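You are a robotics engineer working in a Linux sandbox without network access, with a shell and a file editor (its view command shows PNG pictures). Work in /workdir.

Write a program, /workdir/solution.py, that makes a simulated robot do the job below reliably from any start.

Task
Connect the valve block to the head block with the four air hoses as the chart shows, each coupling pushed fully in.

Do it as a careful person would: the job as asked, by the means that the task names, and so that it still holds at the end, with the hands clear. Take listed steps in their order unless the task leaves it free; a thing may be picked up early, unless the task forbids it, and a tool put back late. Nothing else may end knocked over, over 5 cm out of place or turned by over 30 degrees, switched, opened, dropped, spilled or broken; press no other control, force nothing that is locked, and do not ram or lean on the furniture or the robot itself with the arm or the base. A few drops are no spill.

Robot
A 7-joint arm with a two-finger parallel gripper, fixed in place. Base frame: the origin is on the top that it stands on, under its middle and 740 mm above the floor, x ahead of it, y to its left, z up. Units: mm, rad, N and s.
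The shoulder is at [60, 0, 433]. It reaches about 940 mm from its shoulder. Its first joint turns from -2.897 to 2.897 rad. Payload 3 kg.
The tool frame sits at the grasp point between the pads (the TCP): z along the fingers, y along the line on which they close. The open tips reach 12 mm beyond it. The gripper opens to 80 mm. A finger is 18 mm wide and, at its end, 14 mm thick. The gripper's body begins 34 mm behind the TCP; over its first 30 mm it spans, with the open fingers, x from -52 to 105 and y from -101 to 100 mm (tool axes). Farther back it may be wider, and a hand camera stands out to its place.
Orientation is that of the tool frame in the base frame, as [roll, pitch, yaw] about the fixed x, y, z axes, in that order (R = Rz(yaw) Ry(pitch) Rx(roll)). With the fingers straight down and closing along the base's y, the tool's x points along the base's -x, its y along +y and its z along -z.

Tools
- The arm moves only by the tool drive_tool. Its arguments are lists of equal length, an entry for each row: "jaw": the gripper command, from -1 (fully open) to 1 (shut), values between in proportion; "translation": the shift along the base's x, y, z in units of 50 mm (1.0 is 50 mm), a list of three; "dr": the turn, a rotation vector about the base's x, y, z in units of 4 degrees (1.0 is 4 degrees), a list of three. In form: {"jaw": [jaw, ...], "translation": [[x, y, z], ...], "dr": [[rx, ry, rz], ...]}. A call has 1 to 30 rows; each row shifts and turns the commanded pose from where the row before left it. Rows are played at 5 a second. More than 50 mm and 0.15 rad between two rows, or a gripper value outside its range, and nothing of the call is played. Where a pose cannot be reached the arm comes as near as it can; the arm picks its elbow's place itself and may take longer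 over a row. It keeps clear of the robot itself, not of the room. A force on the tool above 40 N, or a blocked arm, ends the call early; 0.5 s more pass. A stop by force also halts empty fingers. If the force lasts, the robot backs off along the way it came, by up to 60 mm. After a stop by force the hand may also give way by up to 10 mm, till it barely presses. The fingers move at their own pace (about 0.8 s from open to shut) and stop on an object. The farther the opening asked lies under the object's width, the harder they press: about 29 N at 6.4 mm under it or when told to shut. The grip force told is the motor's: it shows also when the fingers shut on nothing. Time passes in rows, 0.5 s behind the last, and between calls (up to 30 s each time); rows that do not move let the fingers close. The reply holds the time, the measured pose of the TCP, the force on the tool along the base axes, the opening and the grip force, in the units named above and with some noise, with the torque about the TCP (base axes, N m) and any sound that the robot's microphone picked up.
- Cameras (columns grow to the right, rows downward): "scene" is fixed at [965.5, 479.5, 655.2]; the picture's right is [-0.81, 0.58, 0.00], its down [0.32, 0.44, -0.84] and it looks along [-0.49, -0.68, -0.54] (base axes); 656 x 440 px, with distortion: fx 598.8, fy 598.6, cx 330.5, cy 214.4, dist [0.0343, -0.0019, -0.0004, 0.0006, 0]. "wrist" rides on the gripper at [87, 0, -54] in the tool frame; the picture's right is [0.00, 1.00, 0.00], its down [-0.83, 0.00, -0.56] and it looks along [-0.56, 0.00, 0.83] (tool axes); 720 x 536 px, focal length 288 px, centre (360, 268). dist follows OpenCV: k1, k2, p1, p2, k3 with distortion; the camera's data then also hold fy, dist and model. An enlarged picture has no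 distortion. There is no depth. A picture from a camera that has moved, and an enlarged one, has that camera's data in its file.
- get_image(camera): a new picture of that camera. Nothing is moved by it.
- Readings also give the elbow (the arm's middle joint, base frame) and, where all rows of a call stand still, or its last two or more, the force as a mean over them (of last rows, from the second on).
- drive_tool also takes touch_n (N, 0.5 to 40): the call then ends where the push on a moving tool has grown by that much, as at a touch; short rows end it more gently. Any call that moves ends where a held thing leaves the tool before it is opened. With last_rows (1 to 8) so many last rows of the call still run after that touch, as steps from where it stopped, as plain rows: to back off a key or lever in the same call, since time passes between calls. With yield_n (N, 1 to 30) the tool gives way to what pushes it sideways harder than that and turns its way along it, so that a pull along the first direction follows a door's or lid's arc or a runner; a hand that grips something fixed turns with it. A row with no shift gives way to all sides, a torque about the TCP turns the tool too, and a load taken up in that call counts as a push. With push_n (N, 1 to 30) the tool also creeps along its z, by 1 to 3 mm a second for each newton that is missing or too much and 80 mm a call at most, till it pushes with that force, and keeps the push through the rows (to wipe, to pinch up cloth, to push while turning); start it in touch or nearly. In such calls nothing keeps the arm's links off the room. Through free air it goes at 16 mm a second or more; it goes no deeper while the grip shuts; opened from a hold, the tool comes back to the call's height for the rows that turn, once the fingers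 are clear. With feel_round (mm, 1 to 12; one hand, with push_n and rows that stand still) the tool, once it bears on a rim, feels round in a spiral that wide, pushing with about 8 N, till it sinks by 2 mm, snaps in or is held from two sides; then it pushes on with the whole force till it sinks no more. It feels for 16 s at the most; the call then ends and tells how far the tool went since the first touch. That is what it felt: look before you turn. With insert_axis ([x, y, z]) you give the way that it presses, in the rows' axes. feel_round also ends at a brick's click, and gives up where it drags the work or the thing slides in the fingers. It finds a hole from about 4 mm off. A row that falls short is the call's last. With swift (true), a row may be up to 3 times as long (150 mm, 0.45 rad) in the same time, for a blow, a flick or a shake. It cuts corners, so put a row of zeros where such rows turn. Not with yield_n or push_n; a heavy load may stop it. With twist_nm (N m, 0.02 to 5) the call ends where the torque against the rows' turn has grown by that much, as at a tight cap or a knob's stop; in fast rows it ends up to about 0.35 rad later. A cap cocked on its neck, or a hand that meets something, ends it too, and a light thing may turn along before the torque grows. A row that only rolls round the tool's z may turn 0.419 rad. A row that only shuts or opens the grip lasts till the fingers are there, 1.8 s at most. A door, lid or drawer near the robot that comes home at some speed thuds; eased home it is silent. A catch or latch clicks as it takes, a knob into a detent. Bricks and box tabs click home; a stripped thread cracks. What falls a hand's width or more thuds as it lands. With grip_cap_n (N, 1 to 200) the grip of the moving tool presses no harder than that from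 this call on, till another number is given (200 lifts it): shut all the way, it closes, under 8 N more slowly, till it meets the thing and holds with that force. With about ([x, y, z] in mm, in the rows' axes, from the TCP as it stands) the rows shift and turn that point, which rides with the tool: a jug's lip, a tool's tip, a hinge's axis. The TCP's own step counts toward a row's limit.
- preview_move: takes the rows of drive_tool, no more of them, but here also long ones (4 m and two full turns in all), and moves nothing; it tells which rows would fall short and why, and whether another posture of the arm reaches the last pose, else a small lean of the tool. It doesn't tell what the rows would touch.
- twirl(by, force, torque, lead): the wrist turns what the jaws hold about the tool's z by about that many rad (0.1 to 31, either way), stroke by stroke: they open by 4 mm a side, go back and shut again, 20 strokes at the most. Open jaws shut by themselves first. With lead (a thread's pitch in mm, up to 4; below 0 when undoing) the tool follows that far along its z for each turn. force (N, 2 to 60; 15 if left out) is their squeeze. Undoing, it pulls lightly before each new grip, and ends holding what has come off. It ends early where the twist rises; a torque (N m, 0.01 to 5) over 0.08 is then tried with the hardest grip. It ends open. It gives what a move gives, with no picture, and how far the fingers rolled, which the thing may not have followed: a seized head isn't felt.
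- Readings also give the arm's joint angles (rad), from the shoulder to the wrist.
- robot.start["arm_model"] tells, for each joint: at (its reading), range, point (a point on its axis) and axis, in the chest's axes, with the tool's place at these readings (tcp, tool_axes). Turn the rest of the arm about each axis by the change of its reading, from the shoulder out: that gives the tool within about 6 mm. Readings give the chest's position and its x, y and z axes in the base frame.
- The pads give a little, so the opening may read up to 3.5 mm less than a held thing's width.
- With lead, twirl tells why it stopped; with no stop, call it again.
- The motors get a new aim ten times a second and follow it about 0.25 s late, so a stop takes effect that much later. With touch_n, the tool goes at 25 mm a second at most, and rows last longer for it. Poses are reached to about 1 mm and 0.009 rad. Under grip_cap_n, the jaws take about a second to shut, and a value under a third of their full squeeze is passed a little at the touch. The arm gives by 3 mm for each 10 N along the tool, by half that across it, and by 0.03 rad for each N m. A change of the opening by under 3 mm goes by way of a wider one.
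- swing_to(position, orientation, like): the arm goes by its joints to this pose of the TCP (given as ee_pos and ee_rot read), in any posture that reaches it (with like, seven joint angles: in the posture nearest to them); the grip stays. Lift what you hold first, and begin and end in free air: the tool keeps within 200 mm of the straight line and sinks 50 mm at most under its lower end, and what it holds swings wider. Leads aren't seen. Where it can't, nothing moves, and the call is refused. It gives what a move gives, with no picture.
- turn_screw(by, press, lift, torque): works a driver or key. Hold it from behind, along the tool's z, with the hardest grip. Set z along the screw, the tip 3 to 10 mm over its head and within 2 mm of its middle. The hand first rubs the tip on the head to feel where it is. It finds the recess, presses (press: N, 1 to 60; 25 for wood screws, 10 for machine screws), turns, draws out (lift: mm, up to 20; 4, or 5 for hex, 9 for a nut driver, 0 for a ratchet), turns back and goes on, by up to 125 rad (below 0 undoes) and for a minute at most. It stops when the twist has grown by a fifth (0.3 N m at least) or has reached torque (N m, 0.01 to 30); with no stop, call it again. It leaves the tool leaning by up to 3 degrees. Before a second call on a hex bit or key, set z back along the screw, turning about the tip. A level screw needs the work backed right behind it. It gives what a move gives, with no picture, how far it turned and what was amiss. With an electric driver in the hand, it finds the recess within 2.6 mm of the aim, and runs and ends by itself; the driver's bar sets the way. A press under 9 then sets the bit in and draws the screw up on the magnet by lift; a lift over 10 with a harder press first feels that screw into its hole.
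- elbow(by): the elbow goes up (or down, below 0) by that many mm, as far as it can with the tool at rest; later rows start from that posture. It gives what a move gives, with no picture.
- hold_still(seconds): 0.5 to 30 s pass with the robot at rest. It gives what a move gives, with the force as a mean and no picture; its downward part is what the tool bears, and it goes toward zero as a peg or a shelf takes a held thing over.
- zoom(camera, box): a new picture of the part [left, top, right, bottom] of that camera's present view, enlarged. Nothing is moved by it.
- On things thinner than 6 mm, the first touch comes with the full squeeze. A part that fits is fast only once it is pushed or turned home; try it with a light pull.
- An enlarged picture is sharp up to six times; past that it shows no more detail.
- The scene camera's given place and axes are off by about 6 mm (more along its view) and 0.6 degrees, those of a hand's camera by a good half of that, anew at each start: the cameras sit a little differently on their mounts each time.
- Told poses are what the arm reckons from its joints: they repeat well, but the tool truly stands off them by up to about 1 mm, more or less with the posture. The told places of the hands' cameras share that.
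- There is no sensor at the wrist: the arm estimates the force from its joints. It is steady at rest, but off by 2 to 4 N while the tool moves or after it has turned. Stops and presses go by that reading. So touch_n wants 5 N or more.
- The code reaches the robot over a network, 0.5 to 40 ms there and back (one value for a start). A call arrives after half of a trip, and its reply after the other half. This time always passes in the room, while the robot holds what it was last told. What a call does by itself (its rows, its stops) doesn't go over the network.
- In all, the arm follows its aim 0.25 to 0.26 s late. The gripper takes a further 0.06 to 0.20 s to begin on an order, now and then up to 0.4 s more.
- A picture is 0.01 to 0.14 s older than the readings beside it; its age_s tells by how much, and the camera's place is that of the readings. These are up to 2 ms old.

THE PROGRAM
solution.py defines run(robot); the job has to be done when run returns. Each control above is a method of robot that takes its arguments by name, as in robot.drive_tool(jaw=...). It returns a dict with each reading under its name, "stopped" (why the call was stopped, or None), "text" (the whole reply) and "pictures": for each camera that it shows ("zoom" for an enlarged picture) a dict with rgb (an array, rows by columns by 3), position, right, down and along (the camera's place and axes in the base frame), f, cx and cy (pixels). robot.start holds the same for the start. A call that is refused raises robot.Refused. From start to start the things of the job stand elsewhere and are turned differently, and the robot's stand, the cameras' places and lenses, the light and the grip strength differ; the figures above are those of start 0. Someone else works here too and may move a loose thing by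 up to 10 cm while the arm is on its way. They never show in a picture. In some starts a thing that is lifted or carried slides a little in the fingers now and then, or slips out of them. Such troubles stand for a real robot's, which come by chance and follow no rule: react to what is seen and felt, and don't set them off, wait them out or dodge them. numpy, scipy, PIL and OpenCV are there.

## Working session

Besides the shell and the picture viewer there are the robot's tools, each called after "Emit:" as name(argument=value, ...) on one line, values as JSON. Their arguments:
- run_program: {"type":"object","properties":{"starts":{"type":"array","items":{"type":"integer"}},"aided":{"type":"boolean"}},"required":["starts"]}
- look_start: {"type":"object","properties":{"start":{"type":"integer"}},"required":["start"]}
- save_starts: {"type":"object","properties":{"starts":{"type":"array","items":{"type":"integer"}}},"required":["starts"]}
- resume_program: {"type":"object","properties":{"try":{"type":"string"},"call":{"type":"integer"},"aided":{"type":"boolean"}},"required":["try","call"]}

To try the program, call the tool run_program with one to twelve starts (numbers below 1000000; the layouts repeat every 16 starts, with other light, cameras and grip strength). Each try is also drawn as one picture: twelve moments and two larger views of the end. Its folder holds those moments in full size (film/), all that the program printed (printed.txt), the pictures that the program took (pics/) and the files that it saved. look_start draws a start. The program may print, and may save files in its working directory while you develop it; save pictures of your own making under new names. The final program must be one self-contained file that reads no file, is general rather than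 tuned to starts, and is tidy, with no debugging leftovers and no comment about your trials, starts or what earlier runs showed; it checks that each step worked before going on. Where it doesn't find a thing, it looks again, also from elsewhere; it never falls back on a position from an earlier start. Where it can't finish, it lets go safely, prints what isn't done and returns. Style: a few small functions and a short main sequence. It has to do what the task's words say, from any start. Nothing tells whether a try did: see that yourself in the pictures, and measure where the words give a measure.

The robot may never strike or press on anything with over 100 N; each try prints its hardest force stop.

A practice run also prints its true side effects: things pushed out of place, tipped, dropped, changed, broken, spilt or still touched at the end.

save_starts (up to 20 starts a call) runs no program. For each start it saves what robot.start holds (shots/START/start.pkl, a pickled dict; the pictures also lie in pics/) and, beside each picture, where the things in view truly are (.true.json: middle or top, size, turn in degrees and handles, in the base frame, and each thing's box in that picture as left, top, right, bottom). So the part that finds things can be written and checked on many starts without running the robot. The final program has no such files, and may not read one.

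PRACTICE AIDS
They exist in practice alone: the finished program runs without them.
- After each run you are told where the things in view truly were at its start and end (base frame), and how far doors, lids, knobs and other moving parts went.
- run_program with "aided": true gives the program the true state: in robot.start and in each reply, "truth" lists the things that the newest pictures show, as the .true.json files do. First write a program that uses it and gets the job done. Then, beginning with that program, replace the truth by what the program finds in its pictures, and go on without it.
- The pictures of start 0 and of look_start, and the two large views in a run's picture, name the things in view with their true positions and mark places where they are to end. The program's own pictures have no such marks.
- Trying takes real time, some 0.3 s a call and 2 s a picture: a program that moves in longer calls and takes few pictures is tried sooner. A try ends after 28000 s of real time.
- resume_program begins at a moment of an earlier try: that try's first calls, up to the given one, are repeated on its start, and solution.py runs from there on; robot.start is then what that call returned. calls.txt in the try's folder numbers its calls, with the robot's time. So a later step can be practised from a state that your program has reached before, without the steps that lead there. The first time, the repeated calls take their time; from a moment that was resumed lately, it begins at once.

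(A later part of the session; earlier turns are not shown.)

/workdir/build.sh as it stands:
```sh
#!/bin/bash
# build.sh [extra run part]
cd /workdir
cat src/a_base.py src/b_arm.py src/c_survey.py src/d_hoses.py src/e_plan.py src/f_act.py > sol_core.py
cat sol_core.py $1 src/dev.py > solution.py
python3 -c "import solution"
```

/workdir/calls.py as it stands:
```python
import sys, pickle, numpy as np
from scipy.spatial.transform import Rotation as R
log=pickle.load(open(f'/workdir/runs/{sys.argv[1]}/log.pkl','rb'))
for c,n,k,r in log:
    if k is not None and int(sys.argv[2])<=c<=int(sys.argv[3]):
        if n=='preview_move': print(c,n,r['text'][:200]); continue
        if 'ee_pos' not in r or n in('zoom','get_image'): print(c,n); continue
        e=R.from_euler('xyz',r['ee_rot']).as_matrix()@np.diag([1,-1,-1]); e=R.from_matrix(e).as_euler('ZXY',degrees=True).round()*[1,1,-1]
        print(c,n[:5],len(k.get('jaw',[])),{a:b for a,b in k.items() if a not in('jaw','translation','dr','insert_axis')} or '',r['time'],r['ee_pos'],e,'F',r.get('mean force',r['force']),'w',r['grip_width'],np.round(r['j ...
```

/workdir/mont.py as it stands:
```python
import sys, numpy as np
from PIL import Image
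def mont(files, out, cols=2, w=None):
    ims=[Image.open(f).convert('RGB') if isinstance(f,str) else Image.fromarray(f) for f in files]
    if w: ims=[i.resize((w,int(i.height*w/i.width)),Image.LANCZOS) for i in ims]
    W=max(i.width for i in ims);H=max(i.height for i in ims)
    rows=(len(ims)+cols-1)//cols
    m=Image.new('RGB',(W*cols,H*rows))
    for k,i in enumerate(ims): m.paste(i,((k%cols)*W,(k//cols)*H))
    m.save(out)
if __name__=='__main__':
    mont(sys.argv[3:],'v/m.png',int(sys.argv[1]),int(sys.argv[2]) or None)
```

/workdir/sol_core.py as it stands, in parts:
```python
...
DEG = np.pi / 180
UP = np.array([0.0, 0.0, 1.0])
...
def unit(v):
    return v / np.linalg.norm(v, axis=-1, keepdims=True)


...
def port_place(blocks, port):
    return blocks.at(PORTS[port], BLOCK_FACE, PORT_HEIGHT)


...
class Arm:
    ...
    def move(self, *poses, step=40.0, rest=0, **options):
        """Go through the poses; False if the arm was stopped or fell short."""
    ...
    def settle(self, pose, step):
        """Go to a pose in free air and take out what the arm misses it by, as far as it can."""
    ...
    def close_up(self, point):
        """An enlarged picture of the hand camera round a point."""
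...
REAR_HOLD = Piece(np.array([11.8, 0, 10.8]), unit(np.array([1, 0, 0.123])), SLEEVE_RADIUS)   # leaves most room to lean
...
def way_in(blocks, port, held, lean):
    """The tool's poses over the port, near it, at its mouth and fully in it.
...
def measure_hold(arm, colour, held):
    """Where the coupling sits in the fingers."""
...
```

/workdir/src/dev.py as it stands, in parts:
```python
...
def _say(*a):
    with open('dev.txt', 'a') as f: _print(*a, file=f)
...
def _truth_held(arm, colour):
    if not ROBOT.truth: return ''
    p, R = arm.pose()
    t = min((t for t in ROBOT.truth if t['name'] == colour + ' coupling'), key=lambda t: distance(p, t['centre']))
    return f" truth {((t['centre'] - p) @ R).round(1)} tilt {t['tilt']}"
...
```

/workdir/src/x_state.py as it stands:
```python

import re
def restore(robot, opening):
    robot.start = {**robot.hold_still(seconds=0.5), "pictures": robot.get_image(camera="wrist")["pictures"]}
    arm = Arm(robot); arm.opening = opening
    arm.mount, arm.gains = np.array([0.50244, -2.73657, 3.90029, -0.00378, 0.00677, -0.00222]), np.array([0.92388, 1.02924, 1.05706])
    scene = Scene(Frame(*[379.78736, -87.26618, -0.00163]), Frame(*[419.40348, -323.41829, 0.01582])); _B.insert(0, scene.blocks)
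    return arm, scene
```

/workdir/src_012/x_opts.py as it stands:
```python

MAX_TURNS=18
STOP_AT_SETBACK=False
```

```bash
cd /workdir && cat runs/022*/dev.txt; python3 calls.py 022_start13 4 20; python3 - <<'EOF'
from PIL import Image; import glob,numpy as np
from mont import mont
f=sorted(glob.glob('/workdir/runs/022_start13/pics/*.png'))
mont([np.array(Image.open(x).convert('RGB')) for x in f[-2:]],'v/m.png',2,450)
EOF
```

```text
[3] measure_hold: [15.5 10.8] 7.2 q0.98 truth [16.3  0.8 11.2] tilt 87
[array([197.3, -21. ,  36.8]), array([196. , -36.5,  35.3])] [np.float64(2.1), np.float64(0.6)]
[202.  -21.   36.2] [0.494, 0.691, -0.29, 2.789, 0.686, 0.511, -2.101]
   [7 drive_tool] went: [-0.5, -5.7, 0.0]; stopped in row 3: the force on the tool passed its limit at 40 N (the readings are from after the stop)
[10] push_home: FAILED
False
 truth [16.4  0.8 11.8] tilt 86
4 drive 5  71.4 [211.6, -20.7, 36.8] [-91. -41.   0.] F [-0.6, -0.1, 0.8] w 14.4 
5 drive 9  73.8 [202.0, -21.0, 36.2] [-91. -41.   0.] F [0.0, -0.6, 1.5] w 14.4 
6 zoom
7 drive 3 {'push_n': 18, 'feel_round': 4} 77.4 [199.7, -30.4, 35.7] [-91. -41.   0.] F [-0.32, 5.82, 1.89] w 14.4 
8 drive 4  78.8 [200.1, -27.1, 36.0] [-91. -41.   0.] F [-0.79, -5.55, -1.74] w 14.4 
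9 drive 3  79.9 [200.7, -24.7, 36.3] [-91. -41.   0.] F [0.25, -1.84, -1.14] w 14.4 
10 drive 3  81.0 [200.7, -24.7, 36.3] [-91. -41.   0.] F [0.19, -2.0, -0.68] w 14.4 
11 zoom
```

View /workdir/v/m.png

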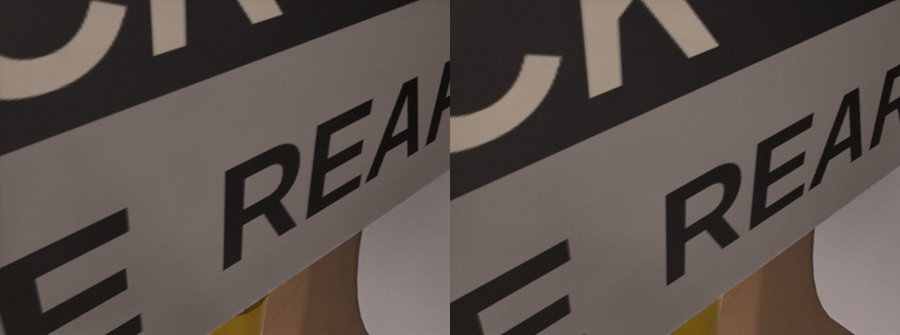

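```bash
cd /workdir && cat > src/x_probe.py <<'EOF'
def run(robot):
    arm, scene = restore(robot, 0); blocks = scene.blocks
    held = measure_hold(arm, 'yellow', REAR_HOLD)
    way = way_in(blocks, 7, held, 41*DEG); mouth, seated=way[2:]
    arm.move((mouth[0]+15*blocks.u, mouth[1]), step=8)
    arm.settle(mouth, 3)
    a = arm.aim[0]; b = seated[0] + 0.5*UP; out = unit(a - b)
    for left in (10, 7, 5, 3, 2, 1, 0, -1, -2, -3):
        arm.move((b + left*out, seated[1]), step=1, rest=2, touch_n=20)
        if 'snap' in arm.reply['text']: break
    arm.close_up(port_place(blocks,7)); _say(_truth_held(arm,'yellow'))
EOF
./build.sh "src/x_state.py src/x_probe.py"
```

```text
(no output)
```

Emit:
resume_program(try="020_start13", call=73, aided=true)

```text
start 13: the program ran to its end; ended at 90 s after 18 calls; force stops 0; side effects: yellow hose b is still touched; picture: runs/023_start13/film.png
truly, at the start (base frame, mm): red hose middle [490.0, -168.0, 4.0]; red coupling middle [758.0, -160.0, 8.0], turned 94.0 degrees; red coupling middle [223.0, -146.0, 8.0], turned 80.0 degrees; blue hose middle [355.0, -258.0, 4.0]; blue coupling middle [589.0, -265.0, 8.0], turned 88.0 degrees; blue coupling middle [121.0, -249.0, 8.0], turned 88.0 degrees; yellow hose middle [495.0, -18.0, 4.0]; yellow coupling middle [743.0, -30.0, 8.0], turned 87.0 degrees; yellow coupling middle [246.0, -6.0, 8.0], turned 87.0 degrees; green hose middle [304.0, -197.0, 4.0]; green coupling middle [517.0, -218.0, 8.0], turned 84.0 degrees; green coupling middle [91.0, -173.0, 8.0], turned 85.0 degrees; hose chart middle [423.0, -418.0, 133.0], turned -179.0 degrees
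truly, at the end (base frame, mm): red hose middle [490.0, -168.0, 4.0]; red coupling middle [758.0, -160.0, 8.0], turned 94.0 degrees; red coupling middle [223.0, -146.0, 8.0], turned 80.0 degrees; blue hose middle [355.0, -258.0, 4.0]; blue coupling middle [589.0, -265.0, 8.0], turned 88.0 degrees; yellow hose middle [373.0, 68.0, 11.0]; yellow coupling middle [611.0, 41.0, 8.0], turned 75.0 degrees; yellow coupling middle [194.0, -38.0, 28.0], turned 176.0 degrees; green hose middle [304.0, -197.0, 4.0]; green coupling middle [517.0, -218.0, 8.0], turned 84.0 degrees; hose chart middle [423.0, -418.0, 133.0], turned -179.0 degrees
```

```bash
cd /workdir && cat runs/023*/dev.txt; python3 calls.py 023_start13 4 30 | sed "s/{'touch_n': 20}//"
```

```text
[3] measure_hold: [15.5 10.8] 7.2 q0.98 truth [16.3  0.8 11.2] tilt 87
 truth [16.7  0.6 11.6] tilt 87
4 drive 5  71.5 [211.7, -20.4, 36.5] [-90. -41.   0.] F [-0.7, 0.1, 0.9] w 14.4 
5 drive 7  73.5 [202.0, -21.3, 36.3] [-90. -41.   0.] F [0.0, -0.9, 1.8] w 14.4 
6 drive 3  74.6 [202.0, -21.2, 36.3] [-90. -41.   0.] F [0.2, -0.7, 1.9] w 14.4 
7 drive 3  75.7 [202.0, -21.2, 36.3] [-90. -41.   0.] F [0.2, -0.5, 1.8] w 14.4 
8 drive 9  78.0 [202.0, -21.3, 36.3] [-90. -41.   0.] F [0.21, 0.04, -0.29] w 14.4 
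9 drive 6  79.8 [202.0, -21.3, 36.3] [-90. -41.   0.] F [0.05, 0.05, -0.56] w 14.4 
10 drive 5  81.3 [202.0, -21.3, 36.3] [-90. -41.   0.] F [0.08, 0.0, -0.34] w 14.4 
11 drive 5  82.8 [202.0, -21.3, 36.3] [-90. -41.   0.] F [0.18, 0.05, -0.34] w 14.4 
12 drive 3  84.0 [202.0, -21.2, 36.3] [-90. -41.   0.] F [0.38, 0.0, -0.18] w 14.4 
13 drive 4  85.3 [202.0, -21.2, 36.3] [-90. -41.   0.] F [-0.06, 0.08, -0.43] w 14.4 
14 drive 3  86.5 [202.0, -21.3, 36.3] [-90. -41.   0.] F [0.19, 0.1, -0.26] w 14.4 
15 drive 3  87.6 [202.0, -21.2, 36.3] [-90. -41.   0.] F [0.18, 0.17, -0.42] w 14.4 
16 drive 4  88.9 [202.0, -21.2, 36.3] [-90. -41.   0.] F [0.1, 0.28, -0.22] w 14.4 
17 drive 3  90.0 [202.0, -21.3, 36.3] [-90. -41.   0.] F [0.08, -0.07, -0.21] w 14.4 
18 zoom
```

```bash
cd /workdir && wc -l src/*.py && cat src/a_base.py src/b_arm.py
```

```text
  144 src/a_base.py
  129 src/b_arm.py
  164 src/c_survey.py
  140 src/d_hoses.py
   69 src/dev.py
  241 src/e_plan.py
  200 src/f_act.py
    2 src/x_opts.py
   11 src/x_probe.py
    8 src/x_state.py
    6 src/x_surveyonly.py
 1114 total
"""Connect the valve block to the head block with four air hoses, as the chart shows.

The hand camera finds the blocks and the chart, reads the chart and locates the
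couplings. Each coupling is picked up by its sleeve, measured in the fingers, pushed
into its port and tried with a light pull. Lengths are in mm, in the base frame.
"""
from collections import Counter, namedtuple
from contextlib import suppress
from functools import lru_cache
from itertools import chain, product

import cv2
import numpy as np
from scipy.optimize import least_squares, linear_sum_assignment
from scipy.sparse.csgraph import dijkstra, minimum_spanning_tree
from scipy.spatial import cKDTree
from scipy.spatial.transform import Rotation

DEG = np.pi / 180
UP = np.array([0.0, 0.0, 1.0])
SHOULDER = np.array([60.0, 0.0, 0.0])

BLOCK_TOP, BLOCK_FACE, PORT_HEIGHT = 46.0, 22.0, 26.0
PORTS = (192.0, 144.0, 96.0, 48.0, -48.0, -96.0, -144.0, -192.0)   # along the row of blocks
CHART_SLOPE, CHART_ROWS = 62 * DEG, (201.5, 149.0, 96.5, 44.0)
CHART_NAMES = ((-163.5, 24.5), (133.0, 54.0))                       # middle, half width
SLEEVE_RADIUS, SLEEVE_HALF, STEM, HOSE_RADIUS = 8.0, 13.0, 14.0, 3.0
RIMS = ((-25, 4, -90, -5), (-15, 6, -90, -45), (-13, 8, -45, 0),    # place along a coupling, radius,
        (13, 8, 0, 90), (27, 3, 0, 90))                             # slopes of the faces that meet there
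FLANKS = [(along, 8 if along < 13 else 3) for along in range(-12, 27, 3)]
MARKS = ([(along, aside, 1) for along in (-10, 0, 10) for aside in (-5, 5)]     # places that show the colour
         + [(along, 0, 2) for along in (-30, -35, -40)]
         + [(-20, 0, -3), (20, 0, -3), (26, 0, -2), (0, -13, -1), (0, 13, -1)])  # places that do not
CARRY_HEIGHT, STAND_OFF = 90.0, 38.0
HUES = {"red": (0, 11, 0.5), "yellow": (50, 12, 0.62),              # hue, tolerance, saturation
        "green": (135, 40, 0.33), "blue": (218, 16, 0.45)}


class Setback(Exception):
    """A step did not work out."""


# ---------------------------------------------------------------- geometry

def unit(v):
    return v / np.linalg.norm(v, axis=-1, keepdims=True)


def distance(points, point):
    return np.linalg.norm(points - point, axis=-1)


def heading(angle):
    return np.array([np.cos(angle), np.sin(angle), 0.0])


def bearing(v):
    return np.arctan2(v[1], v[0])


def attitude(yaw, pitch=0.0):
    """Tool axes with the fingers down and the camera toward yaw; pitch leans the hand back."""
    return Rotation.from_euler("ZXY", [yaw, np.pi, pitch]).as_matrix()


def turned(axes, angle):
    return Rotation.from_rotvec(angle * UP).as_matrix() @ axes


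def angle_between(a, b):
    return (bearing(b) - bearing(a) + np.pi) % (2 * np.pi) - np.pi


def raster(half_width, half_height, step):
    return np.meshgrid(*[np.arange(-round(h / step), round(h / step) + 1) * step
                         for h in (half_width, half_height)])


class Frame:
    """Where a thing stands on the table: u runs along it, n out of its front."""

    def __init__(self, x, y, angle):
        self.origin, self.angle = np.array([x, y, 0.0]), angle
        self.u, self.n = heading(angle), heading(angle + 90 * DEG)

    def at(self, u, n, z):
        return self.origin + u * self.u + n * self.n + z * UP

    def local(self, points):
        return (points - self.origin) @ np.array([self.u, self.n, UP]).T


def port_place(blocks, port):
    return blocks.at(PORTS[port], BLOCK_FACE, PORT_HEIGHT)


def seat(blocks, port):
    """Where the middle of a sleeve is when its coupling is fully in the port."""
    return port_place(blocks, port) + SLEEVE_HALF * blocks.n


def chart_face(chart, right, up):
    """A point on the chart's leaning face, and the face's right and down directions."""
    rise = np.sin(CHART_SLOPE) * UP - np.cos(CHART_SLOPE) * chart.n
    return chart.origin - right * chart.u + up * rise, -chart.u, -rise


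class Picture:
    """A picture of the hand camera, corrected for the camera's mount and colour cast."""

    def __init__(self, shot, mount, gains):
        told = np.array([shot["right"], shot["down"], shot["along"]]).T
        self.shot, self.f, self.centre = shot, shot["f"], np.array([shot["cx"], shot["cy"]])
        self.eye = shot["position"] + told @ mount[:3]
        self.axes = told @ Rotation.from_rotvec(mount[3:]).as_matrix()
        self.gains = gains

    def project(self, points):
        seen = (points - self.eye) @ self.axes
        return self.centre + self.f * seen[..., :2] / np.maximum(seen[..., 2:], 1.0)

    def rays(self, pixels):
        return unit(((pixels - self.centre) / self.f) @ self.axes[:, :2].T + self.axes[:, 2])

    def pixel_size(self, point):
        return (point - self.eye) @ self.axes[:, 2] / self.f

    def flat(self, middle, right, down, half_width, half_height, step):
        """The head-on view of a rectangle in space."""
        x, y = raster(half_width, half_height, step)
        where = self.project(middle + x[..., None] * right + y[..., None] * down)
        view = cv2.remap(self.shot["rgb"], np.float32(where), None, cv2.INTER_LINEAR)
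        return np.float32(view * self.gains)

    def mask(self, colour):
        return coloured(cv2.GaussianBlur(np.float32(self.shot["rgb"] * self.gains), (0, 0), 0.6), colour)


def coloured(rgb, colour):
    hue, tolerance, saturation = HUES[colour]
    h, s, v = cv2.split(cv2.cvtColor(rgb, cv2.COLOR_RGB2HSV))
    return np.uint8((abs((h - hue + 180) % 360 - 180) < tolerance) & (s > saturation) & (s * v > 14))


# ---------------------------------------------------------------- the arm

def unwound(position, axes):
    """A pose as position, lean and yaw, with the yaw inside the range of the wrist."""
    lean = Rotation.align_vectors(axes[:, 2], -UP)[0]
    lowest = bearing(position - SHOULDER) + 55 * DEG
    yaw = lowest + (bearing(lean.inv().apply(axes[:, 0])) - lowest) % (2 * np.pi)
    return np.r_[position, lean.as_rotvec(), yaw]


def turns_of(way):
    return Rotation.from_rotvec(way[:, 3:6]) * Rotation.from_rotvec(way[:, 6:] * UP)


def outward(position):
    """The position, moved away from the robot if the upright hand needs that."""
    radial = (position - SHOULDER) * [1, 1, 0]
    return position + unit(radial) * max(0, 300 - np.linalg.norm(radial))


def backed(pose, by):
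    """The pose drawn back along the fingers."""
    return pose[0] - by * pose[1][:, 2], pose[1]


def rows_along(poses, step, turn):
    """The rows of drive_tool that lead through these poses."""
    rows = []
    for start, end in zip(poses, poses[1:]):
        a, b = unwound(*start), unwound(*end)
        count = int(max(np.linalg.norm((b - a)[:3]) / step, np.linalg.norm((b - a)[3:]) / turn)) + 1
        way = np.linspace(a, b, count + 1)
        turns = turns_of(way)
        rows += list(np.c_[np.diff(way[:, :3], axis=0) / 50,
                           (turns[1:] * turns[:-1].inv()).as_rotvec() / (4 * DEG)])
    return np.array(rows)


class Arm:
    """The robot with its commanded pose, its last readings and its camera's corrections."""

    def __init__(self, robot):
        self.robot, self.reply, self.opening = robot, robot.start, 80.0
        self.aim = self.pose()
        self.mount, self.gains = np.zeros(6), np.ones(3)
        self.home = self.aim

    def pose(self):
        return np.array(self.reply["ee_pos"]), Rotation.from_euler("xyz", self.reply["ee_rot"]).as_matrix()

    def force(self):
        return np.array(self.reply.get("mean force", self.reply["force"]))

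    def arguments(self, rows):
        return dict(jaw=[1 - self.opening / 40] * len(rows),
                    translation=rows[:, :3].tolist(), dr=rows[:, 3:].tolist())

    def reaches(self, *poses):
        rows = rows_along([self.aim, *poses], 150, 0.6)
        return "fall short" not in self.robot.preview_move(**self.arguments(rows[:30]))["text"]

    def move(self, *poses, step=40.0, rest=0, **options):
        """Go through the poses; False if the arm was stopped or fell short."""
        rows = np.vstack([rows_along([self.aim, *poses], step, 0.13), np.zeros((rest, 6))])
        for first in range(0, len(rows), 30):
            self.reply = self.robot.drive_tool(**self.arguments(rows[first:first + 30]), **options)
            if self.reply["stopped"] or "out of reach" in self.reply["text"]:
                self.aim = self.pose()
                return False
        self.aim = poses[-1]
        return True

    def settle(self, pose, step):
        """Go to a pose in free air and take out what the arm misses it by, as far as it can."""
        for _ in range(3):
            self.move(pose, step=step, rest=1)
            self.aim = self.pose()
            miss = distance(self.aim[0], pose[0])
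            if self.reply["stopped"] or miss > 8:
                raise Setback(self.reply["stopped"] or "a pose is out of reach")
            if miss < 0.7:
                break

    def go(self, *poses, **options):
        if not self.move(*poses, **options):
            raise Setback(self.reply["stopped"] or "a pose is out of reach")

    def bow(self, pose):
        """The pose halfway to this one, on a bow that keeps off the robot."""
        start, end = unwound(*self.aim), unwound(*pose)
        halfway = (start + end) / 2
        halfway[2] = max(start[2], end[2])
        return outward(halfway[:3]), turns_of(halfway[None])[0].as_matrix() @ attitude(0)

    def travel(self, pose, **options):
        self.go(self.bow(pose), pose, **options)

    def shift(self, by, **options):
        return self.move((self.aim[0] + by, self.aim[1]), **options)

    def grip(self, opening):
        self.opening = opening
        self.move(self.aim)
        return self.reply["grip_width"]

    def untwist(self, pose):
        """If the shoulder or the wrist has rolled over, swing to this pose in the plain posture."""
        joints, outward_angle = self.reply["joint angles"], bearing(pose[0] - SHOULDER)
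        if abs(joints[2]) > 0.4 or abs(joints[4]) > 1.6:
            plain = [outward_angle, 0.3, 0, 2.1, 0, 1, np.pi + outward_angle - unwound(*pose)[6]]
            with suppress(self.robot.Refused):
                self.reply = self.robot.swing_to(position=pose[0].tolist(), like=list(map(float, plain)),
                                                 orientation=Rotation.from_matrix(pose[1]).as_euler("xyz").tolist())
                self.aim = self.pose()

    def picture(self):
        return Picture(self.robot.get_image(camera="wrist")["pictures"]["wrist"], self.mount, self.gains)

    def close_up(self, point):
        """An enlarged picture of the hand camera round a point."""
        position, axes = self.pose()
        at_home = self.home[0] + self.home[1] @ axes.T @ (point - position)
        first = Picture(self.robot.start["pictures"]["wrist"], self.mount, self.gains)
        half = np.array([108, 80])
        middle = np.clip(first.project(at_home), half, 2 * first.centre - half)
        box = np.r_[middle - half, middle + half].astype(int).tolist()
        return Picture(self.robot.zoom(camera="wrist", box=box)["pictures"]["zoom"], self.mount, self.gains)
```

```bash
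cd /workdir && cat src/e_plan.py
```

```text
# ---------------------------------------------------------------- room for the hand

def box_gap(points, low, high):
    """Distance of each point from a box; below zero inside it."""
    outside = np.maximum(np.subtract(low, points), np.subtract(points, high))
    return np.linalg.norm(np.maximum(outside, 0), axis=-1) + np.minimum(outside.max(axis=-1), 0)


def hand_boxes(opening):
    """Fingers, gripper body, wrist and camera as boxes in the tool frame."""
    half = opening / 2
    parts = [(-9, 9, half + 14, -7, 12), (-10, 10, half + 21, -18, -7), (-10, 10, half + 26, -34, -18),
             (-18, 18, 92, -45, -34), (-22, 22, 101, -108, -45), (-52, -22, 17, -84, -46),
             (76, 112, 13, -83, -50), (22, 100, 13, -108, -75), (-50, 50, 50, -190, -108)]
    return [((back, -side, top), (front, side, bottom)) for back, front, side, top, bottom in parts]


@lru_cache
def hand_points(opening):
    """Points on the hand's surface, in the tool frame."""
    shells = []
    for low, high in hand_boxes(opening):
        grid = np.array(list(product(*[np.linspace(a, b, int((b - a) / 9) + 2) for a, b in zip(low, high)])))
        shells.append(grid[box_gap(grid, low, high) > -0.1])
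    return np.vstack(shells)


class Scene:
    """The blocks, the chart and the hoses as last seen, and what has been done and tried so far."""

    def __init__(self, blocks, chart):
        self.blocks, self.chart, self.pictures, self.hoses = blocks, chart, [], {}
        self.plugged, self.missed = {}, []            # colour by port; places where a grasp has failed

    def update(self, pictures):
        score, chart = match_chart(pictures[-1], self.blocks)
        self.chart = chart if score > 0.55 else self.chart
        self.pictures, sleeve = pictures, np.outer([-8, 0, 8], self.blocks.n)
        self.plugged = {port: colour for port, colour in self.plugged.items()
                        if self.shows(colour, seat(self.blocks, port) + sleeve) > 0.1}
        self.hoses = {colour: find_hose(pictures, colour, self.anchors(colour), self.is_open_space) for colour in HUES}

    def shows(self, colour, points):
        """The share of these points that have this colour in the pictures."""
        return np.mean([sample(picture.mask(colour), picture.project(points[None])) for picture in self.pictures])

    def covers(self, upper, lower):
        """Whether the first hose lies over the second."""
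        line = self.hoses[upper].line
        crossing = line[cKDTree(self.hoses[lower].line[:, :2]).query(line[:, :2])[0] < 3.5]
        return len(crossing) > 0 and self.shows(upper, crossing) > self.shows(lower, crossing)

    def anchors(self, colour):
        """The couplings of this colour that are plugged in."""
        return [Piece(seat(self.blocks, port), -self.blocks.n, SLEEVE_RADIUS)
                for port, name in self.plugged.items() if name == colour]

    def is_open_space(self, points):
        u, n, _ = self.chart.local(points).T
        return ((abs(u) > 215) | (n > -5)) & (distance(points, self.blocks.origin) < 650)

    def is_clear(self, pose, opening=26, margin=0, more_ports=()):
        """Whether the hand is clear of the table, the chart, the blocks and the plugged couplings."""
        points = pose[0] + hand_points(opening) @ pose[1].T
        foot, right, down = chart_face(self.chart, 0, 0)
        on_chart = (points - foot) @ np.array([right, -down, np.cross(down, right)]).T
        on_blocks = self.blocks.local(points[points[:, 2] < BLOCK_TOP + 5])
        solids = [((-220, -BLOCK_FACE, 0), (220, BLOCK_FACE, BLOCK_TOP - 1)), ((-240, -BLOCK_FACE, 0), (240, BLOCK_FACE, 36))]
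        solids += [((PORTS[port] - 7, 0, 0), (PORTS[port] + 7, 60, PORT_HEIGHT + 7)) for port in (*self.plugged, *more_ports)]
        gaps = [points[:, 2], box_gap(on_chart, (-210, 0, -200), (210, 300, 0)) - 8,
                *(box_gap(on_blocks, *solid) - margin for solid in solids)]
        return np.concatenate(gaps).min() > 0

    def has_room(self, pose, opening):
        """Whether the hand is clear on its way down to this pose, and of the robot's plate too."""
        points = pose[0] + hand_points(opening) @ pose[1].T
        return (box_gap(points, (-200, -130, 70), (150, 130, 100)).min() > 5
                and self.is_clear(pose, opening, 1.5) and self.is_clear(backed(pose, 30), opening, 1.5))

    def spares_hoses(self, pose, opening, colour, own_reach=70):
        """Whether the hand touches no hose, but for the part of the given one that is near the fingers."""
        for name, hose in self.hoses.items():
            cores = [sleeve.middle + s * sleeve.axis for sleeve in hose.sleeves for s in range(-16, 21, 4)]
            for points, radius in ((hose.line, HOSE_RADIUS), (np.reshape(cores, (-1, 3)), SLEEVE_RADIUS)):
                reach = distance(points, pose[0])
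                points = (points[(reach < 160) & ((reach > own_reach) | (name != colour))] - pose[0]) @ pose[1]
                if len(points) and any(box_gap(points, *box).min() < radius + 1 for box in hand_boxes(opening)):
                    return False
        return True


# ---------------------------------------------------------------- choosing grasps and ways

Grasp = namedtuple("Grasp", "pose opening held landing", defaults=[None])   # held: the piece in the tool frame
REAR_HOLD = Piece(np.array([11.8, 0, 10.8]), unit(np.array([1, 0, 0.123])), SLEEVE_RADIUS)   # leaves most room to lean


def in_tool(piece, pose):
    return Piece((piece.middle - pose[0]) @ pose[1] * [1, 0, 1], unit(piece.axis @ pose[1] * [1, 0, 1]), piece.radius)


def in_room(held, pose):
    return Piece(pose[0] + pose[1] @ held.middle, pose[1] @ held.axis, held.radius)


def cramp(pose):
    """How much nearer to the robot the wrist is than the arm likes."""
    return max(0, 280 - np.hypot(*(backed(pose, 250)[0] - SHOULDER)[:2]))


def grasps_on(scene, piece):
    """The ways to take a piece between the fingers that have not failed before, plainest first."""
    rated, skews = [], (0, -18, 18) if piece.radius > HOSE_RADIUS else (0, -20, 20, -45, 45)
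    for flip, skew, pitch, back, above, play in product((0, 180), skews, (0, 7, 18, 30, -10),
                                                        (5, 13, 0), (3, 6.3, 9.3), (11, 5)):
        axes = attitude(bearing(piece.axis) + (flip + skew) * DEG, pitch * DEG)
        position = piece.middle - back * piece.axis + above * across(piece.axis)[1]
        position[2] = max(position[2], abs(axes[2]) @ [9, 0, 12] + 1 + piece.radius / 7)
        held = in_tool(piece, (position, axes))
        width = (2 * piece.radius + 18 * np.sin(abs(skew) * DEG)) / np.cos(skew * DEG)
        cost = flip / 4 + 2 * abs(skew) + abs(pitch) + abs(back - 5) + above ** 2 / 4 - 2 * play + cramp((position, axes)) / 2
        if position[2] - piece.middle[2] < 10.6 and all(distance(position, p) > 7 for p in scene.missed):
            rated.append((cost, Grasp((position, axes), round(width + play), held)))
    return [grasp for _, grasp in sorted(rated, key=lambda pair: pair[0])]


def free_grasps(scene, colour, piece):
    """The grasps that the hand can come straight down into."""
    return (grasp for grasp in grasps_on(scene, piece)
            if scene.spares_hoses(grasp.pose, grasp.opening, colour) and scene.has_room(grasp.pose, grasp.opening))


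def sliding_grasps(scene, colour, sleeve):
    """Grasps that land astride the hose and slide along it to the sleeve, parting it from its neighbours."""
    landings = [landing for _, handle in handles(scene.hoses[colour], sleeve.middle, 140)
                for landing in free_grasps(scene, colour, handle._replace(middle=handle.middle * [1, 1, 0] + 5 * UP))]
    for grasp in grasps_on(scene, sleeve._replace(middle=np.minimum(sleeve.middle, [np.inf, np.inf, 11]))):
        alike = [landing for landing in landings if np.trace(landing.pose[1].T @ grasp.pose[1]) > 2.7]
        if alike and sleeve.middle[2] < 22 and scene.has_room(grasp.pose, grasp.opening):
            yield grasp._replace(landing=alike[0])


def first_in_reach(arm, grasps):
    tried = []
    for grasp in grasps:
        if not any(np.allclose(grasp.pose[1], axes) for axes in tried):
            landing = (grasp.landing or grasp).pose
            if arm.reaches(backed(landing, 55), landing, grasp.pose):
                return grasp
            tried.append(grasp.pose[1])
    return None


def way_in(blocks, port, held, lean):
    """The tool's poses over the port, near it, at its mouth and fully in it.

    The hand leans away from the robot; where it leans far, the coupling slants a little that way too.
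    """
    up = np.cos(lean) * UP + np.sin(lean) * blocks.u
    out = unit(blocks.n + np.clip(lean - 33 * DEG, 0, max(0, held.axis[2])) * up)
    axes = Rotation.align_vectors([-out, up], [held.axis, -across(held.axis)[1]], [1e6, 1])[0].as_matrix()
    seated = port_place(blocks, port) + SLEEVE_HALF * out - axes @ held.middle
    near = seated + STAND_OFF * out + 55 * np.sin(lean) * up
    over = near + (CARRY_HEIGHT - near[2]) / up[2] * up
    return [(position, axes) for position in (over, near, seated + (STEM + 3 - 2 * np.sin(lean)) * out, seated)]


def least_lean(arm, scene, port, held):
    """The smallest lean with which the arm reaches into this port, else the greatest that has room."""
    least = 0
    for lean in np.array([*range(0, 36, 6), *range(35, 46)]) * DEG:
        way = way_in(scene.blocks, port, held, lean)
        if scene.is_clear(way[-1]):
            least = lean
            if (lean > 10 * DEG or not cramp(way[-1])) and arm.reaches(*[(p - 3 * scene.blocks.u, axes) for p, axes in way]):
                break
    return least


def grasp_for_port(arm, scene, colour, sleeve, port, lean):
    """A grasp that also suits the port and brings the hose round without a twist, if there is one."""
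    def suits(grasp):
        (middle, axis, _), seated = grasp.held, way_in(scene.blocks, port, grasp.held, lean)[-1]
        if (unwound(*grasp.pose)[6] - unwound(*seated)[6]) * np.sign(PORTS[port]) < -120 * DEG:
            return False
        if lean > 30 * DEG:
            return distance(middle, REAR_HOLD.middle) < 1.2 and distance(axis, REAR_HOLD.axis) < 0.09
        return middle[2] < 10.3 and scene.is_clear(seated, margin=1.5)

    grasps = chain(free_grasps(scene, colour, sleeve), sliding_grasps(scene, colour, sleeve))
    return first_in_reach(arm, filter(suits, grasps))


def hoisted(blocks, anchor, port, axes):
    """The pose high over a hose's plugged end that lifts all of the hose to the front of the blocks."""
    side = np.sign(PORTS[port])
    place = anchor.middle + 130 * side * blocks.u + 60 * blocks.n + 240 * UP
    return outward(place), turned(axes, side * 45 * DEG)


def open_places(scene, colour, axis):
    """The places where the hand has room to take a coupling that points this way, and how much room."""
    def is_open(place):
        pose = (place + 6.3 * UP, attitude(bearing(axis)))
        return (270 < distance(place, SHOULDER) < 760 and scene.blocks.local(place)[1] < 115
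                and scene.spares_hoses(pose, 26, colour, np.inf) and scene.has_room(pose, 26))

    u, n = raster(360, 200, 10)
    places = scene.blocks.at(u[..., None], n[..., None], SLEEVE_RADIUS)
    room = 10 * cv2.distanceTransform(np.uint8(np.apply_along_axis(is_open, 2, places)), cv2.DIST_L2, 3)
    return places[room > 0], room[room > 0]


def clearing_move(arm, scene, colour, end, port):
    """A grasp on the hose, a lift and a pose that lay its hemmed-in end in the open.

    A hose that is plugged in at its other end is laid across the blocks, or it would spring off the table.
    """
    hose, blocks, anchors = scene.hoses[colour], scene.blocks, scene.anchors(colour)
    way = unit(np.sign(PORTS[port]) * blocks.u - 0.7 * len(anchors) * blocks.n)
    places, room = open_places(scene, colour, way)
    for length, handle in handles(hose, end, 400):
        grasp = first_in_reach(arm, free_grasps(scene, colour, handle))
        if not grasp:
            continue
        axis = in_room(grasp.held, grasp.pose).axis
        turn = np.clip(angle_between(axis, way), -90 * DEG, 90 * DEG)
        shifts = (places - length * turned(axis, turn) - handle.middle) * [1, 1, 0]
        cost = abs(distance(shifts, 0) - 40) + abs(shifts @ blocks.n) * length / 100 - 5 * np.minimum(room, 30)
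        for anchor in anchors:
            tether = min(lengths_along(hose.line, anchor.middle)[distance(hose.line, handle.middle).argmin()], 480 - length)
            taut = distance(handle.middle + shifts, anchor.middle + 70 * blocks.n) > tether - 115
            cost[taut | (blocks.local(places)[:, 1] > 0)] = np.inf
        for shift in shifts[np.argsort(cost)[:np.isfinite(cost).sum()]]:
            target = (grasp.pose[0] + shift, turned(grasp.pose[1], turn))
            if abs(unwound(*target)[6] - unwound(*grasp.pose)[6]) < 2 and scene.has_room(target, 27):
                return grasp, 35 + length / 3, target
    scene.missed.clear()
    raise Setback(f"there is no room to take the {colour} hose")
```

```bash
cd /workdir && cat src/f_act.py; cat src/dev.py src/x_opts.py build.sh
```

```text
# ---------------------------------------------------------------- the steps of the job

def look_over(arm, scene, turn):
    """See the scene anew from four places high above the table; they differ from turn to turn."""
    views = [(place + 25 * heading(2.4 * turn), 270, pitch) for place, pitch in
             (((170, 100, 330), 25), ((-50, 80, 330), 25), ((40, -20, 330), 25), ((130, -20, 330), 48))]
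    position, axes = arm.aim
    arm.move((outward(position), axes), (outward(position) + max(0, 170 - position[2]) * UP, axes))
    arm.untwist(station(scene.blocks, *views[0]))
    scene.update([view_from(arm, scene.blocks, *view) for view in views])
    arm.untwist(arm.aim)
    arm.go(station(scene.blocks, (130, 0, 170), 270, 0))


def hover_over(arm, grasp):
    arm.opening = grasp.opening
    hover = backed(grasp.pose, 55)
    if distance(arm.aim[0], hover[0]) > 30 or np.trace(arm.aim[1].T @ hover[1]) < 2.8:
        arm.travel((outward(backed(grasp.pose, 110)[0]), hover[1]))
    arm.settle(hover, 25)


def take(arm, scene, grasp):
    """Go down on a piece, or along the hose to it, and shut the fingers on it."""
    hover_over(arm, grasp.landing or grasp)
    for stage in filter(None, (grasp.landing, grasp)):
        arm.opening = stage.opening
        if not arm.move(stage.pose, step=6, touch_n=12) and distance(arm.aim[0], stage.pose[0]) > 3:
            scene.missed.append(stage.pose[0])
            raise Setback("the hand met something on its way down")
    width = 2 * grasp.held.radius
    if not width - 4 < arm.grip(0 if grasp.held.radius > HOSE_RADIUS else 2) < width + 1.5:
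        scene.missed.append(grasp.pose[0])
        raise Setback("the fingers did not get hold")


def look_closely(arm, colour, sleeve):
    """The coupling's exact place, from a close-up with the hand over it."""
    tilts = across(sleeve.axis) * [[0.08], [0.12]]
    seen = fit_sleeve(arm.close_up(sleeve.middle), colour, sleeve, 2.5 * np.eye(3), tilts)
    if not seen:
        raise Setback(f"the {colour} coupling is not where it was")
    return seen


def measure_hold(arm, colour, held):
    """Where the coupling sits in the fingers."""
    pose = arm.pose()
    guess = in_room(held, pose)
    shifts, side = (pose[1] * [3, 0.6, 2]).T, pose[1][:, 1]
    tilts = np.array([0.015 * side, 0.15 * np.cross(guess.axis, side)])
    seen = fit_sleeve(arm.close_up(guess.middle + 8 * guess.axis), colour, guess, shifts, tilts)
    if not seen or arm.reply["grip_width"] < 12:
        raise Setback(f"the {colour} coupling has slipped")
    return in_tool(seen, pose)


def push_home(arm, mouth, seated):
    """Push the coupling into the port and try it with a light pull; True if it has latched."""
    unloaded, out = arm.force(), unit(mouth[0] - seated[0])
    arm.move(arm.aim, rest=2, push_n=18, feel_round=4, insert_axis=(-out).tolist())
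    home = arm.aim = arm.pose()
    fully_in = "snap" in arm.reply["text"] or (home[0] - seated[0]) @ out < 1
    for pull in (4, 2, 2):
        arm.shift(pull * out, step=2, rest=2)
        if (arm.pose()[0] - home[0]) @ out < 3.5 and (unloaded - arm.force()) @ out > 5.5:
            arm.move((home[0] - 1.5 * out, home[1]))
            return fully_in
    return False


def plug_in(arm, scene, colour, held, port):
    """Bring the held coupling before the port, measure how it is held and push it home."""
    lean = least_lean(arm, scene, port, held)
    over, near, mouth, seated = way_in(scene.blocks, port, held, lean)
    for anchor in scene.anchors(colour):
        arm.go(hoisted(scene.blocks, anchor, port, over[1]), step=25, touch_n=15)
    arm.travel(over, step=25)
    arm.go(near, step=6, rest=1, touch_n=16)
    for _ in range(3):
        held = measure_hold(arm, colour, held)
        lean = lean and least_lean(arm, scene, port, held)
        _, near, mouth, seated = way_in(scene.blocks, port, held, lean)
        if not scene.is_clear(seated):
            break
        beside = backed(mouth, 30 * np.sin(lean))
        arm.go(beside, step=8)
        arm.settle(mouth, 5)
        mouth = arm.aim
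        if push_home(arm, mouth, seated):
            return
        arm.move(backed(mouth, np.sin(lean)), step=6, touch_n=16)
        arm.go(beside, near, step=6, rest=1, touch_n=16)
    raise Setback(f"the {colour} coupling did not latch")


def put_back(arm, scene, colour, grasp, port):
    """Carry a coupling back to where it was taken; a loose hose is made to trail away from the table's edge."""
    if arm.reply["grip_width"] > 3 and arm.move(backed(arm.aim, max(0, CARRY_HEIGHT - arm.aim[0][2])), touch_n=10):
        position, axes = backed(grasp.pose, 60)
        if not scene.anchors(colour):
            axes = turned(axes, angle_between(axes @ grasp.held.axis, position - scene.blocks.at(-PORTS[port], 0, 0)))
        arm.move(arm.bow((position, axes)), (position, axes), step=25)


def let_go(arm):
    arm.grip(27)
    arm.move(backed(arm.aim, max(0, CARRY_HEIGHT - arm.aim[0][2])), step=20)


def lay_down(arm):
    """Lower what the fingers hold till it is borne, open them and draw back."""
    if arm.opening < 10 and arm.reply["grip_width"] > 3:
        arm.shift((16 - arm.aim[0][2]) * UP, step=6, touch_n=8)
    let_go(arm)


def bring_into_open(arm, scene, colour, end, port):
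    grasp, lift, target = clearing_move(arm, scene, colour, end, port)
    take(arm, scene, grasp)
    arm.move(backed(grasp.pose, lift), backed(target, lift), step=10, touch_n=12)
    lay_down(arm)


def press_in(arm, scene, colour, port, lean):
    """Push home a coupling that was left standing in its port."""
    *_, mouth, seated = way_in(scene.blocks, port, REAR_HOLD, lean)
    take(arm, scene, Grasp(seated, 27, REAR_HOLD))
    if not push_home(arm, mouth, seated):
        raise Setback(f"the {colour} coupling did not latch")


def connect(arm, scene, colour, ports, leans, tries):
    """Plug a loose coupling of this hose into one of the ports, or first move it to where the hand can take it."""
    hose, blocks = scene.hoses[colour], scene.blocks
    if not len(hose.line):
        raise Setback(f"the {colour} hose is not in sight")
    if not hose.sleeves:
        start = next((anchor.middle for anchor in scene.anchors(colour)), SHOULDER)
        return bring_into_open(arm, scene, colour, far_end(hose.line, start), ports[0])
    sleeves = sorted(hose.sleeves, key=lambda sleeve: (sleeve.middle[2] < BLOCK_TOP, sleeve.middle @ blocks.u))
    sleeve = sleeves[tries // 4 % len(sleeves)]
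    port = max(ports, key=lambda port: PORTS[port] * blocks.local(sleeve.middle + 200 * sleeve.axis)[0])
    if distance(sleeve.middle, seat(blocks, port) + 3 * blocks.n) < 10:
        press_in(arm, scene, colour, port, leans[port])
    else:
        grasp = grasp_for_port(arm, scene, colour, sleeve, port, leans[port])
        if grasp:
            hover_over(arm, grasp)
            sleeve = look_closely(arm, colour, sleeve)
            grasp = grasp_for_port(arm, scene, colour, sleeve, port, leans[port])
        if not grasp:
            return bring_into_open(arm, scene, colour, sleeve.middle, port)
        take(arm, scene, grasp)
        try:
            arm.go(backed(grasp.pose, 55), step=15)
            plug_in(arm, scene, colour, grasp.held, port)
        except Setback:
            put_back(arm, scene, colour, grasp, port)
            raise
    scene.plugged[port] = colour
    let_go(arm)


def next_hose(scene, todo, leans, tries):
    """Finish a begun hose; else take the uppermost, foremost one that leaves the hand room at the other ports."""
    def urgency(colour):
        line = scene.blocks.local(scene.hoses[colour].line)
        later = [way_in(scene.blocks, ports[-1], REAR_HOLD, leans[ports[-1]])[-1] for ports in todo.values() if ports != todo[colour]]
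        return (-(tries[colour] // 8), len(todo[colour]) == 1,
                all(scene.is_clear(pose, more_ports=todo[colour]) == scene.is_clear(pose) for pose in later),
                not any(scene.covers(other, colour) for other in todo),
                max(leans[todo[colour][-1]], 15 * DEG), line[:, 1].sum() / (len(line) + 1))

    return max(todo, key=urgency)


def run(robot):
    arm = Arm(robot)
    try:
        blocks = measure_blocks(arm, find_blocks(arm))
        chart, plan = study_chart(arm, blocks)
    except Setback as setback:
        print("No hose is connected:", setback)
        return
    scene, todo, tries = Scene(blocks, chart), plan, Counter()
    leans = [least_lean(arm, scene, port, REAR_HOLD) for port in range(len(PORTS))]
    for turn in range(MAX_TURNS + 1):
        try:
            look_over(arm, scene, turn)
            todo = {colour: free for colour, ports in plan.items() if (free := [p for p in ports if p not in scene.plugged])}
            if not todo or turn == MAX_TURNS:
                break
            colour = next_hose(scene, todo, leans, tries)
            tries[colour] += 1
            connect(arm, scene, colour, todo[colour], leans, tries[colour] - 1)
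        except Setback as setback:
            print("Trying again:", setback)
            lay_down(arm)
    print(f"Not connected: {', '.join(todo)}." if todo else "All four hoses are connected.")


# ---- development wrapper
import pickle as _pickle, time as _time
_LOG = []
def _say(*a):
    with open('dev.txt', 'a') as f: _print(*a, file=f)
_print = print
def print(*a):
    _say(f'[{ROBOT.calls}] PRINT', *a); _print(f'[{ROBOT.calls}]', *a)
def _wrap_robot(robot):
    class R:
        start, Refused = robot.start, robot.Refused
        calls = 0
        truth = robot.start.get('truth')
        def __getattr__(s, name):
            def f(**kw):
                r = getattr(robot, name)(**kw); R.calls += 1
                if r.get('pictures'):
                    R.truth = r.get('truth')
                    for p in r['pictures'].values(): p['call'] = R.calls
                rec = {k: v for k, v in r.items() if k != 'pictures'}
                if r.get('pictures'): rec['shot'] = {k: v for k, v in list(r['pictures'].values())[0].items() if k != 'rgb'}
                _LOG.append((R.calls, name, kw, rec))
                extra = [x for x in r['text'].split('\n') if not x.startswith(('time', 'ee_', 'force', 'wrist_t', 'grip_', 'joint', 'elbow:', 'chest', 'mean force', 'taken', 'every row', 'stops so far')) and 'times; it has' not in x]
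                if extra and name not in ('preview_move', 'elbow'): _say(f'   [{R.calls} {name}]', '; '.join(extra).replace('; the commanded pose now lies on the row\'s line, as far along as the tool got', '').replace('; the commanded pose is now the measured one', '').replace('the tool went since the first touch', 'went').replace('; stopped in row 3: it sank and bears again, or is held from two sides', ' sank').replace('the force on the tool changed by as much as was asked', 'touch').replace('out of reach, approached as far as the arm can', 'REACH')[:170])
                return r
            return f
    return R()
_run = run
def run(robot):
    global ROBOT
    ROBOT = _wrap_robot(robot)
    try:
        _run(ROBOT)
    finally:
        _pickle.dump(_LOG, open('log.pkl', 'wb'))
def _trace(name, fmt):
    f = globals()[name]
    def g(*a, **k):
        r = f(*a, **k); s = fmt(r, *a, **k)
        if s: _say(f'[{ROBOT.calls}] {name}:', s)
        return r
    globals()[name] = g
def _fr(f): return f'{f.origin[:2].round(1)} {f.angle / DEG:.2f}'
def _keep(key, val): _LOG.append((ROBOT.calls, key, None, val)); return ''
_trace('match_chart', lambda r, *a: _keep('chart', (*r[1].origin[:2], r[1].angle)) + _keep('gains', a[0].gains))
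_B = []
_trace('fit_ports', lambda r, *a: _B.insert(0, r[0]) or f'{_fr(r[0])} {r[1][:3].round(1)} {(r[1][3:] / DEG).round(2)}' + _keep('cal', ((*r[0].origin[:2], r[0].angle), r[1])))

def _pc(b, s): return '%d,%d,%d' % tuple(b.local(s.middle).round()) + f' h{(bearing(s.axis) - b.angle) / DEG % 360:.0f} p{np.arcsin(s.axis[2]) / DEG:.0f}'
def _held(h): return f'{h.middle[::2].round(1)} {np.arctan2(h.axis[2], h.axis[0]) / DEG:.1f}'
def _truth_held(arm, colour):
    if not ROBOT.truth: return ''
    p, R = arm.pose()
    t = min((t for t in ROBOT.truth if t['name'] == colour + ' coupling'), key=lambda t: distance(p, t['centre']))
    return f" truth {((t['centre'] - p) @ R).round(1)} tilt {t['tilt']}"
_trace('look_over', lambda r, arm, sc, *a: ' | '.join(c[0] + ' ' + ', '.join(_pc(sc.blocks, s) for s in sc.hoses[c].sleeves) for c in sc.hoses) + f' chart {sc.blocks.local(sc.chart.origin)[:2].round()}' + _keep('scene', 0))
_trace('least_lean', lambda r, arm, b, port, *a: r and f'{port} {r / DEG:.0f}')
_trace('grasp_for_port', lambda r, arm, sc, c, s, port, lean: f'{c} {port} ' + (f'{_held(r.held)} open {r.opening}' + (f' SLIDE {distance(r.landing.pose[0], r.pose[0]):.0f}' if r.landing else '') if r else 'none'))
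_trace('clearing_move', lambda r, arm, sc, *a: f'{sc.blocks.local(r[0].pose[0]).round()} lift {r[1]:.0f} to {sc.blocks.local(r[2][0]).round()}')
_trace('measure_hold', lambda r, arm, c, h: _held(r) + f' q{LAST:.2f}' + _truth_held(arm, c) + _keep('hold', (c, tuple(h), tuple(r), arm.pose())))

def _truth_err(s, colour):
    if not ROBOT.truth: return ''
    t = min((t for t in ROBOT.truth if t['name'] == colour + ' coupling'), key=lambda t: distance(s.middle, t['centre']))
    return f" err {(s.middle + s.axis - t['centre']).round(1)} {(bearing(s.axis) / DEG - t['yaw']) % 180 - 90:.0f} tilt {t['tilt']}"
_trace('look_closely', lambda r, arm, c, s: _pc(_B[0], r) + f' q{LAST:.2f}' + _truth_err(r, c))
_trace('push_home', lambda r, *a: '' if r else 'FAILED')

MAX_TURNS=2
#!/bin/bash
# build.sh [extra run part]
cd /workdir
cat src/a_base.py src/b_arm.py src/c_survey.py src/d_hoses.py src/e_plan.py src/f_act.py > sol_core.py
cat sol_core.py $1 src/dev.py > solution.py
python3 -c "import solution"
```

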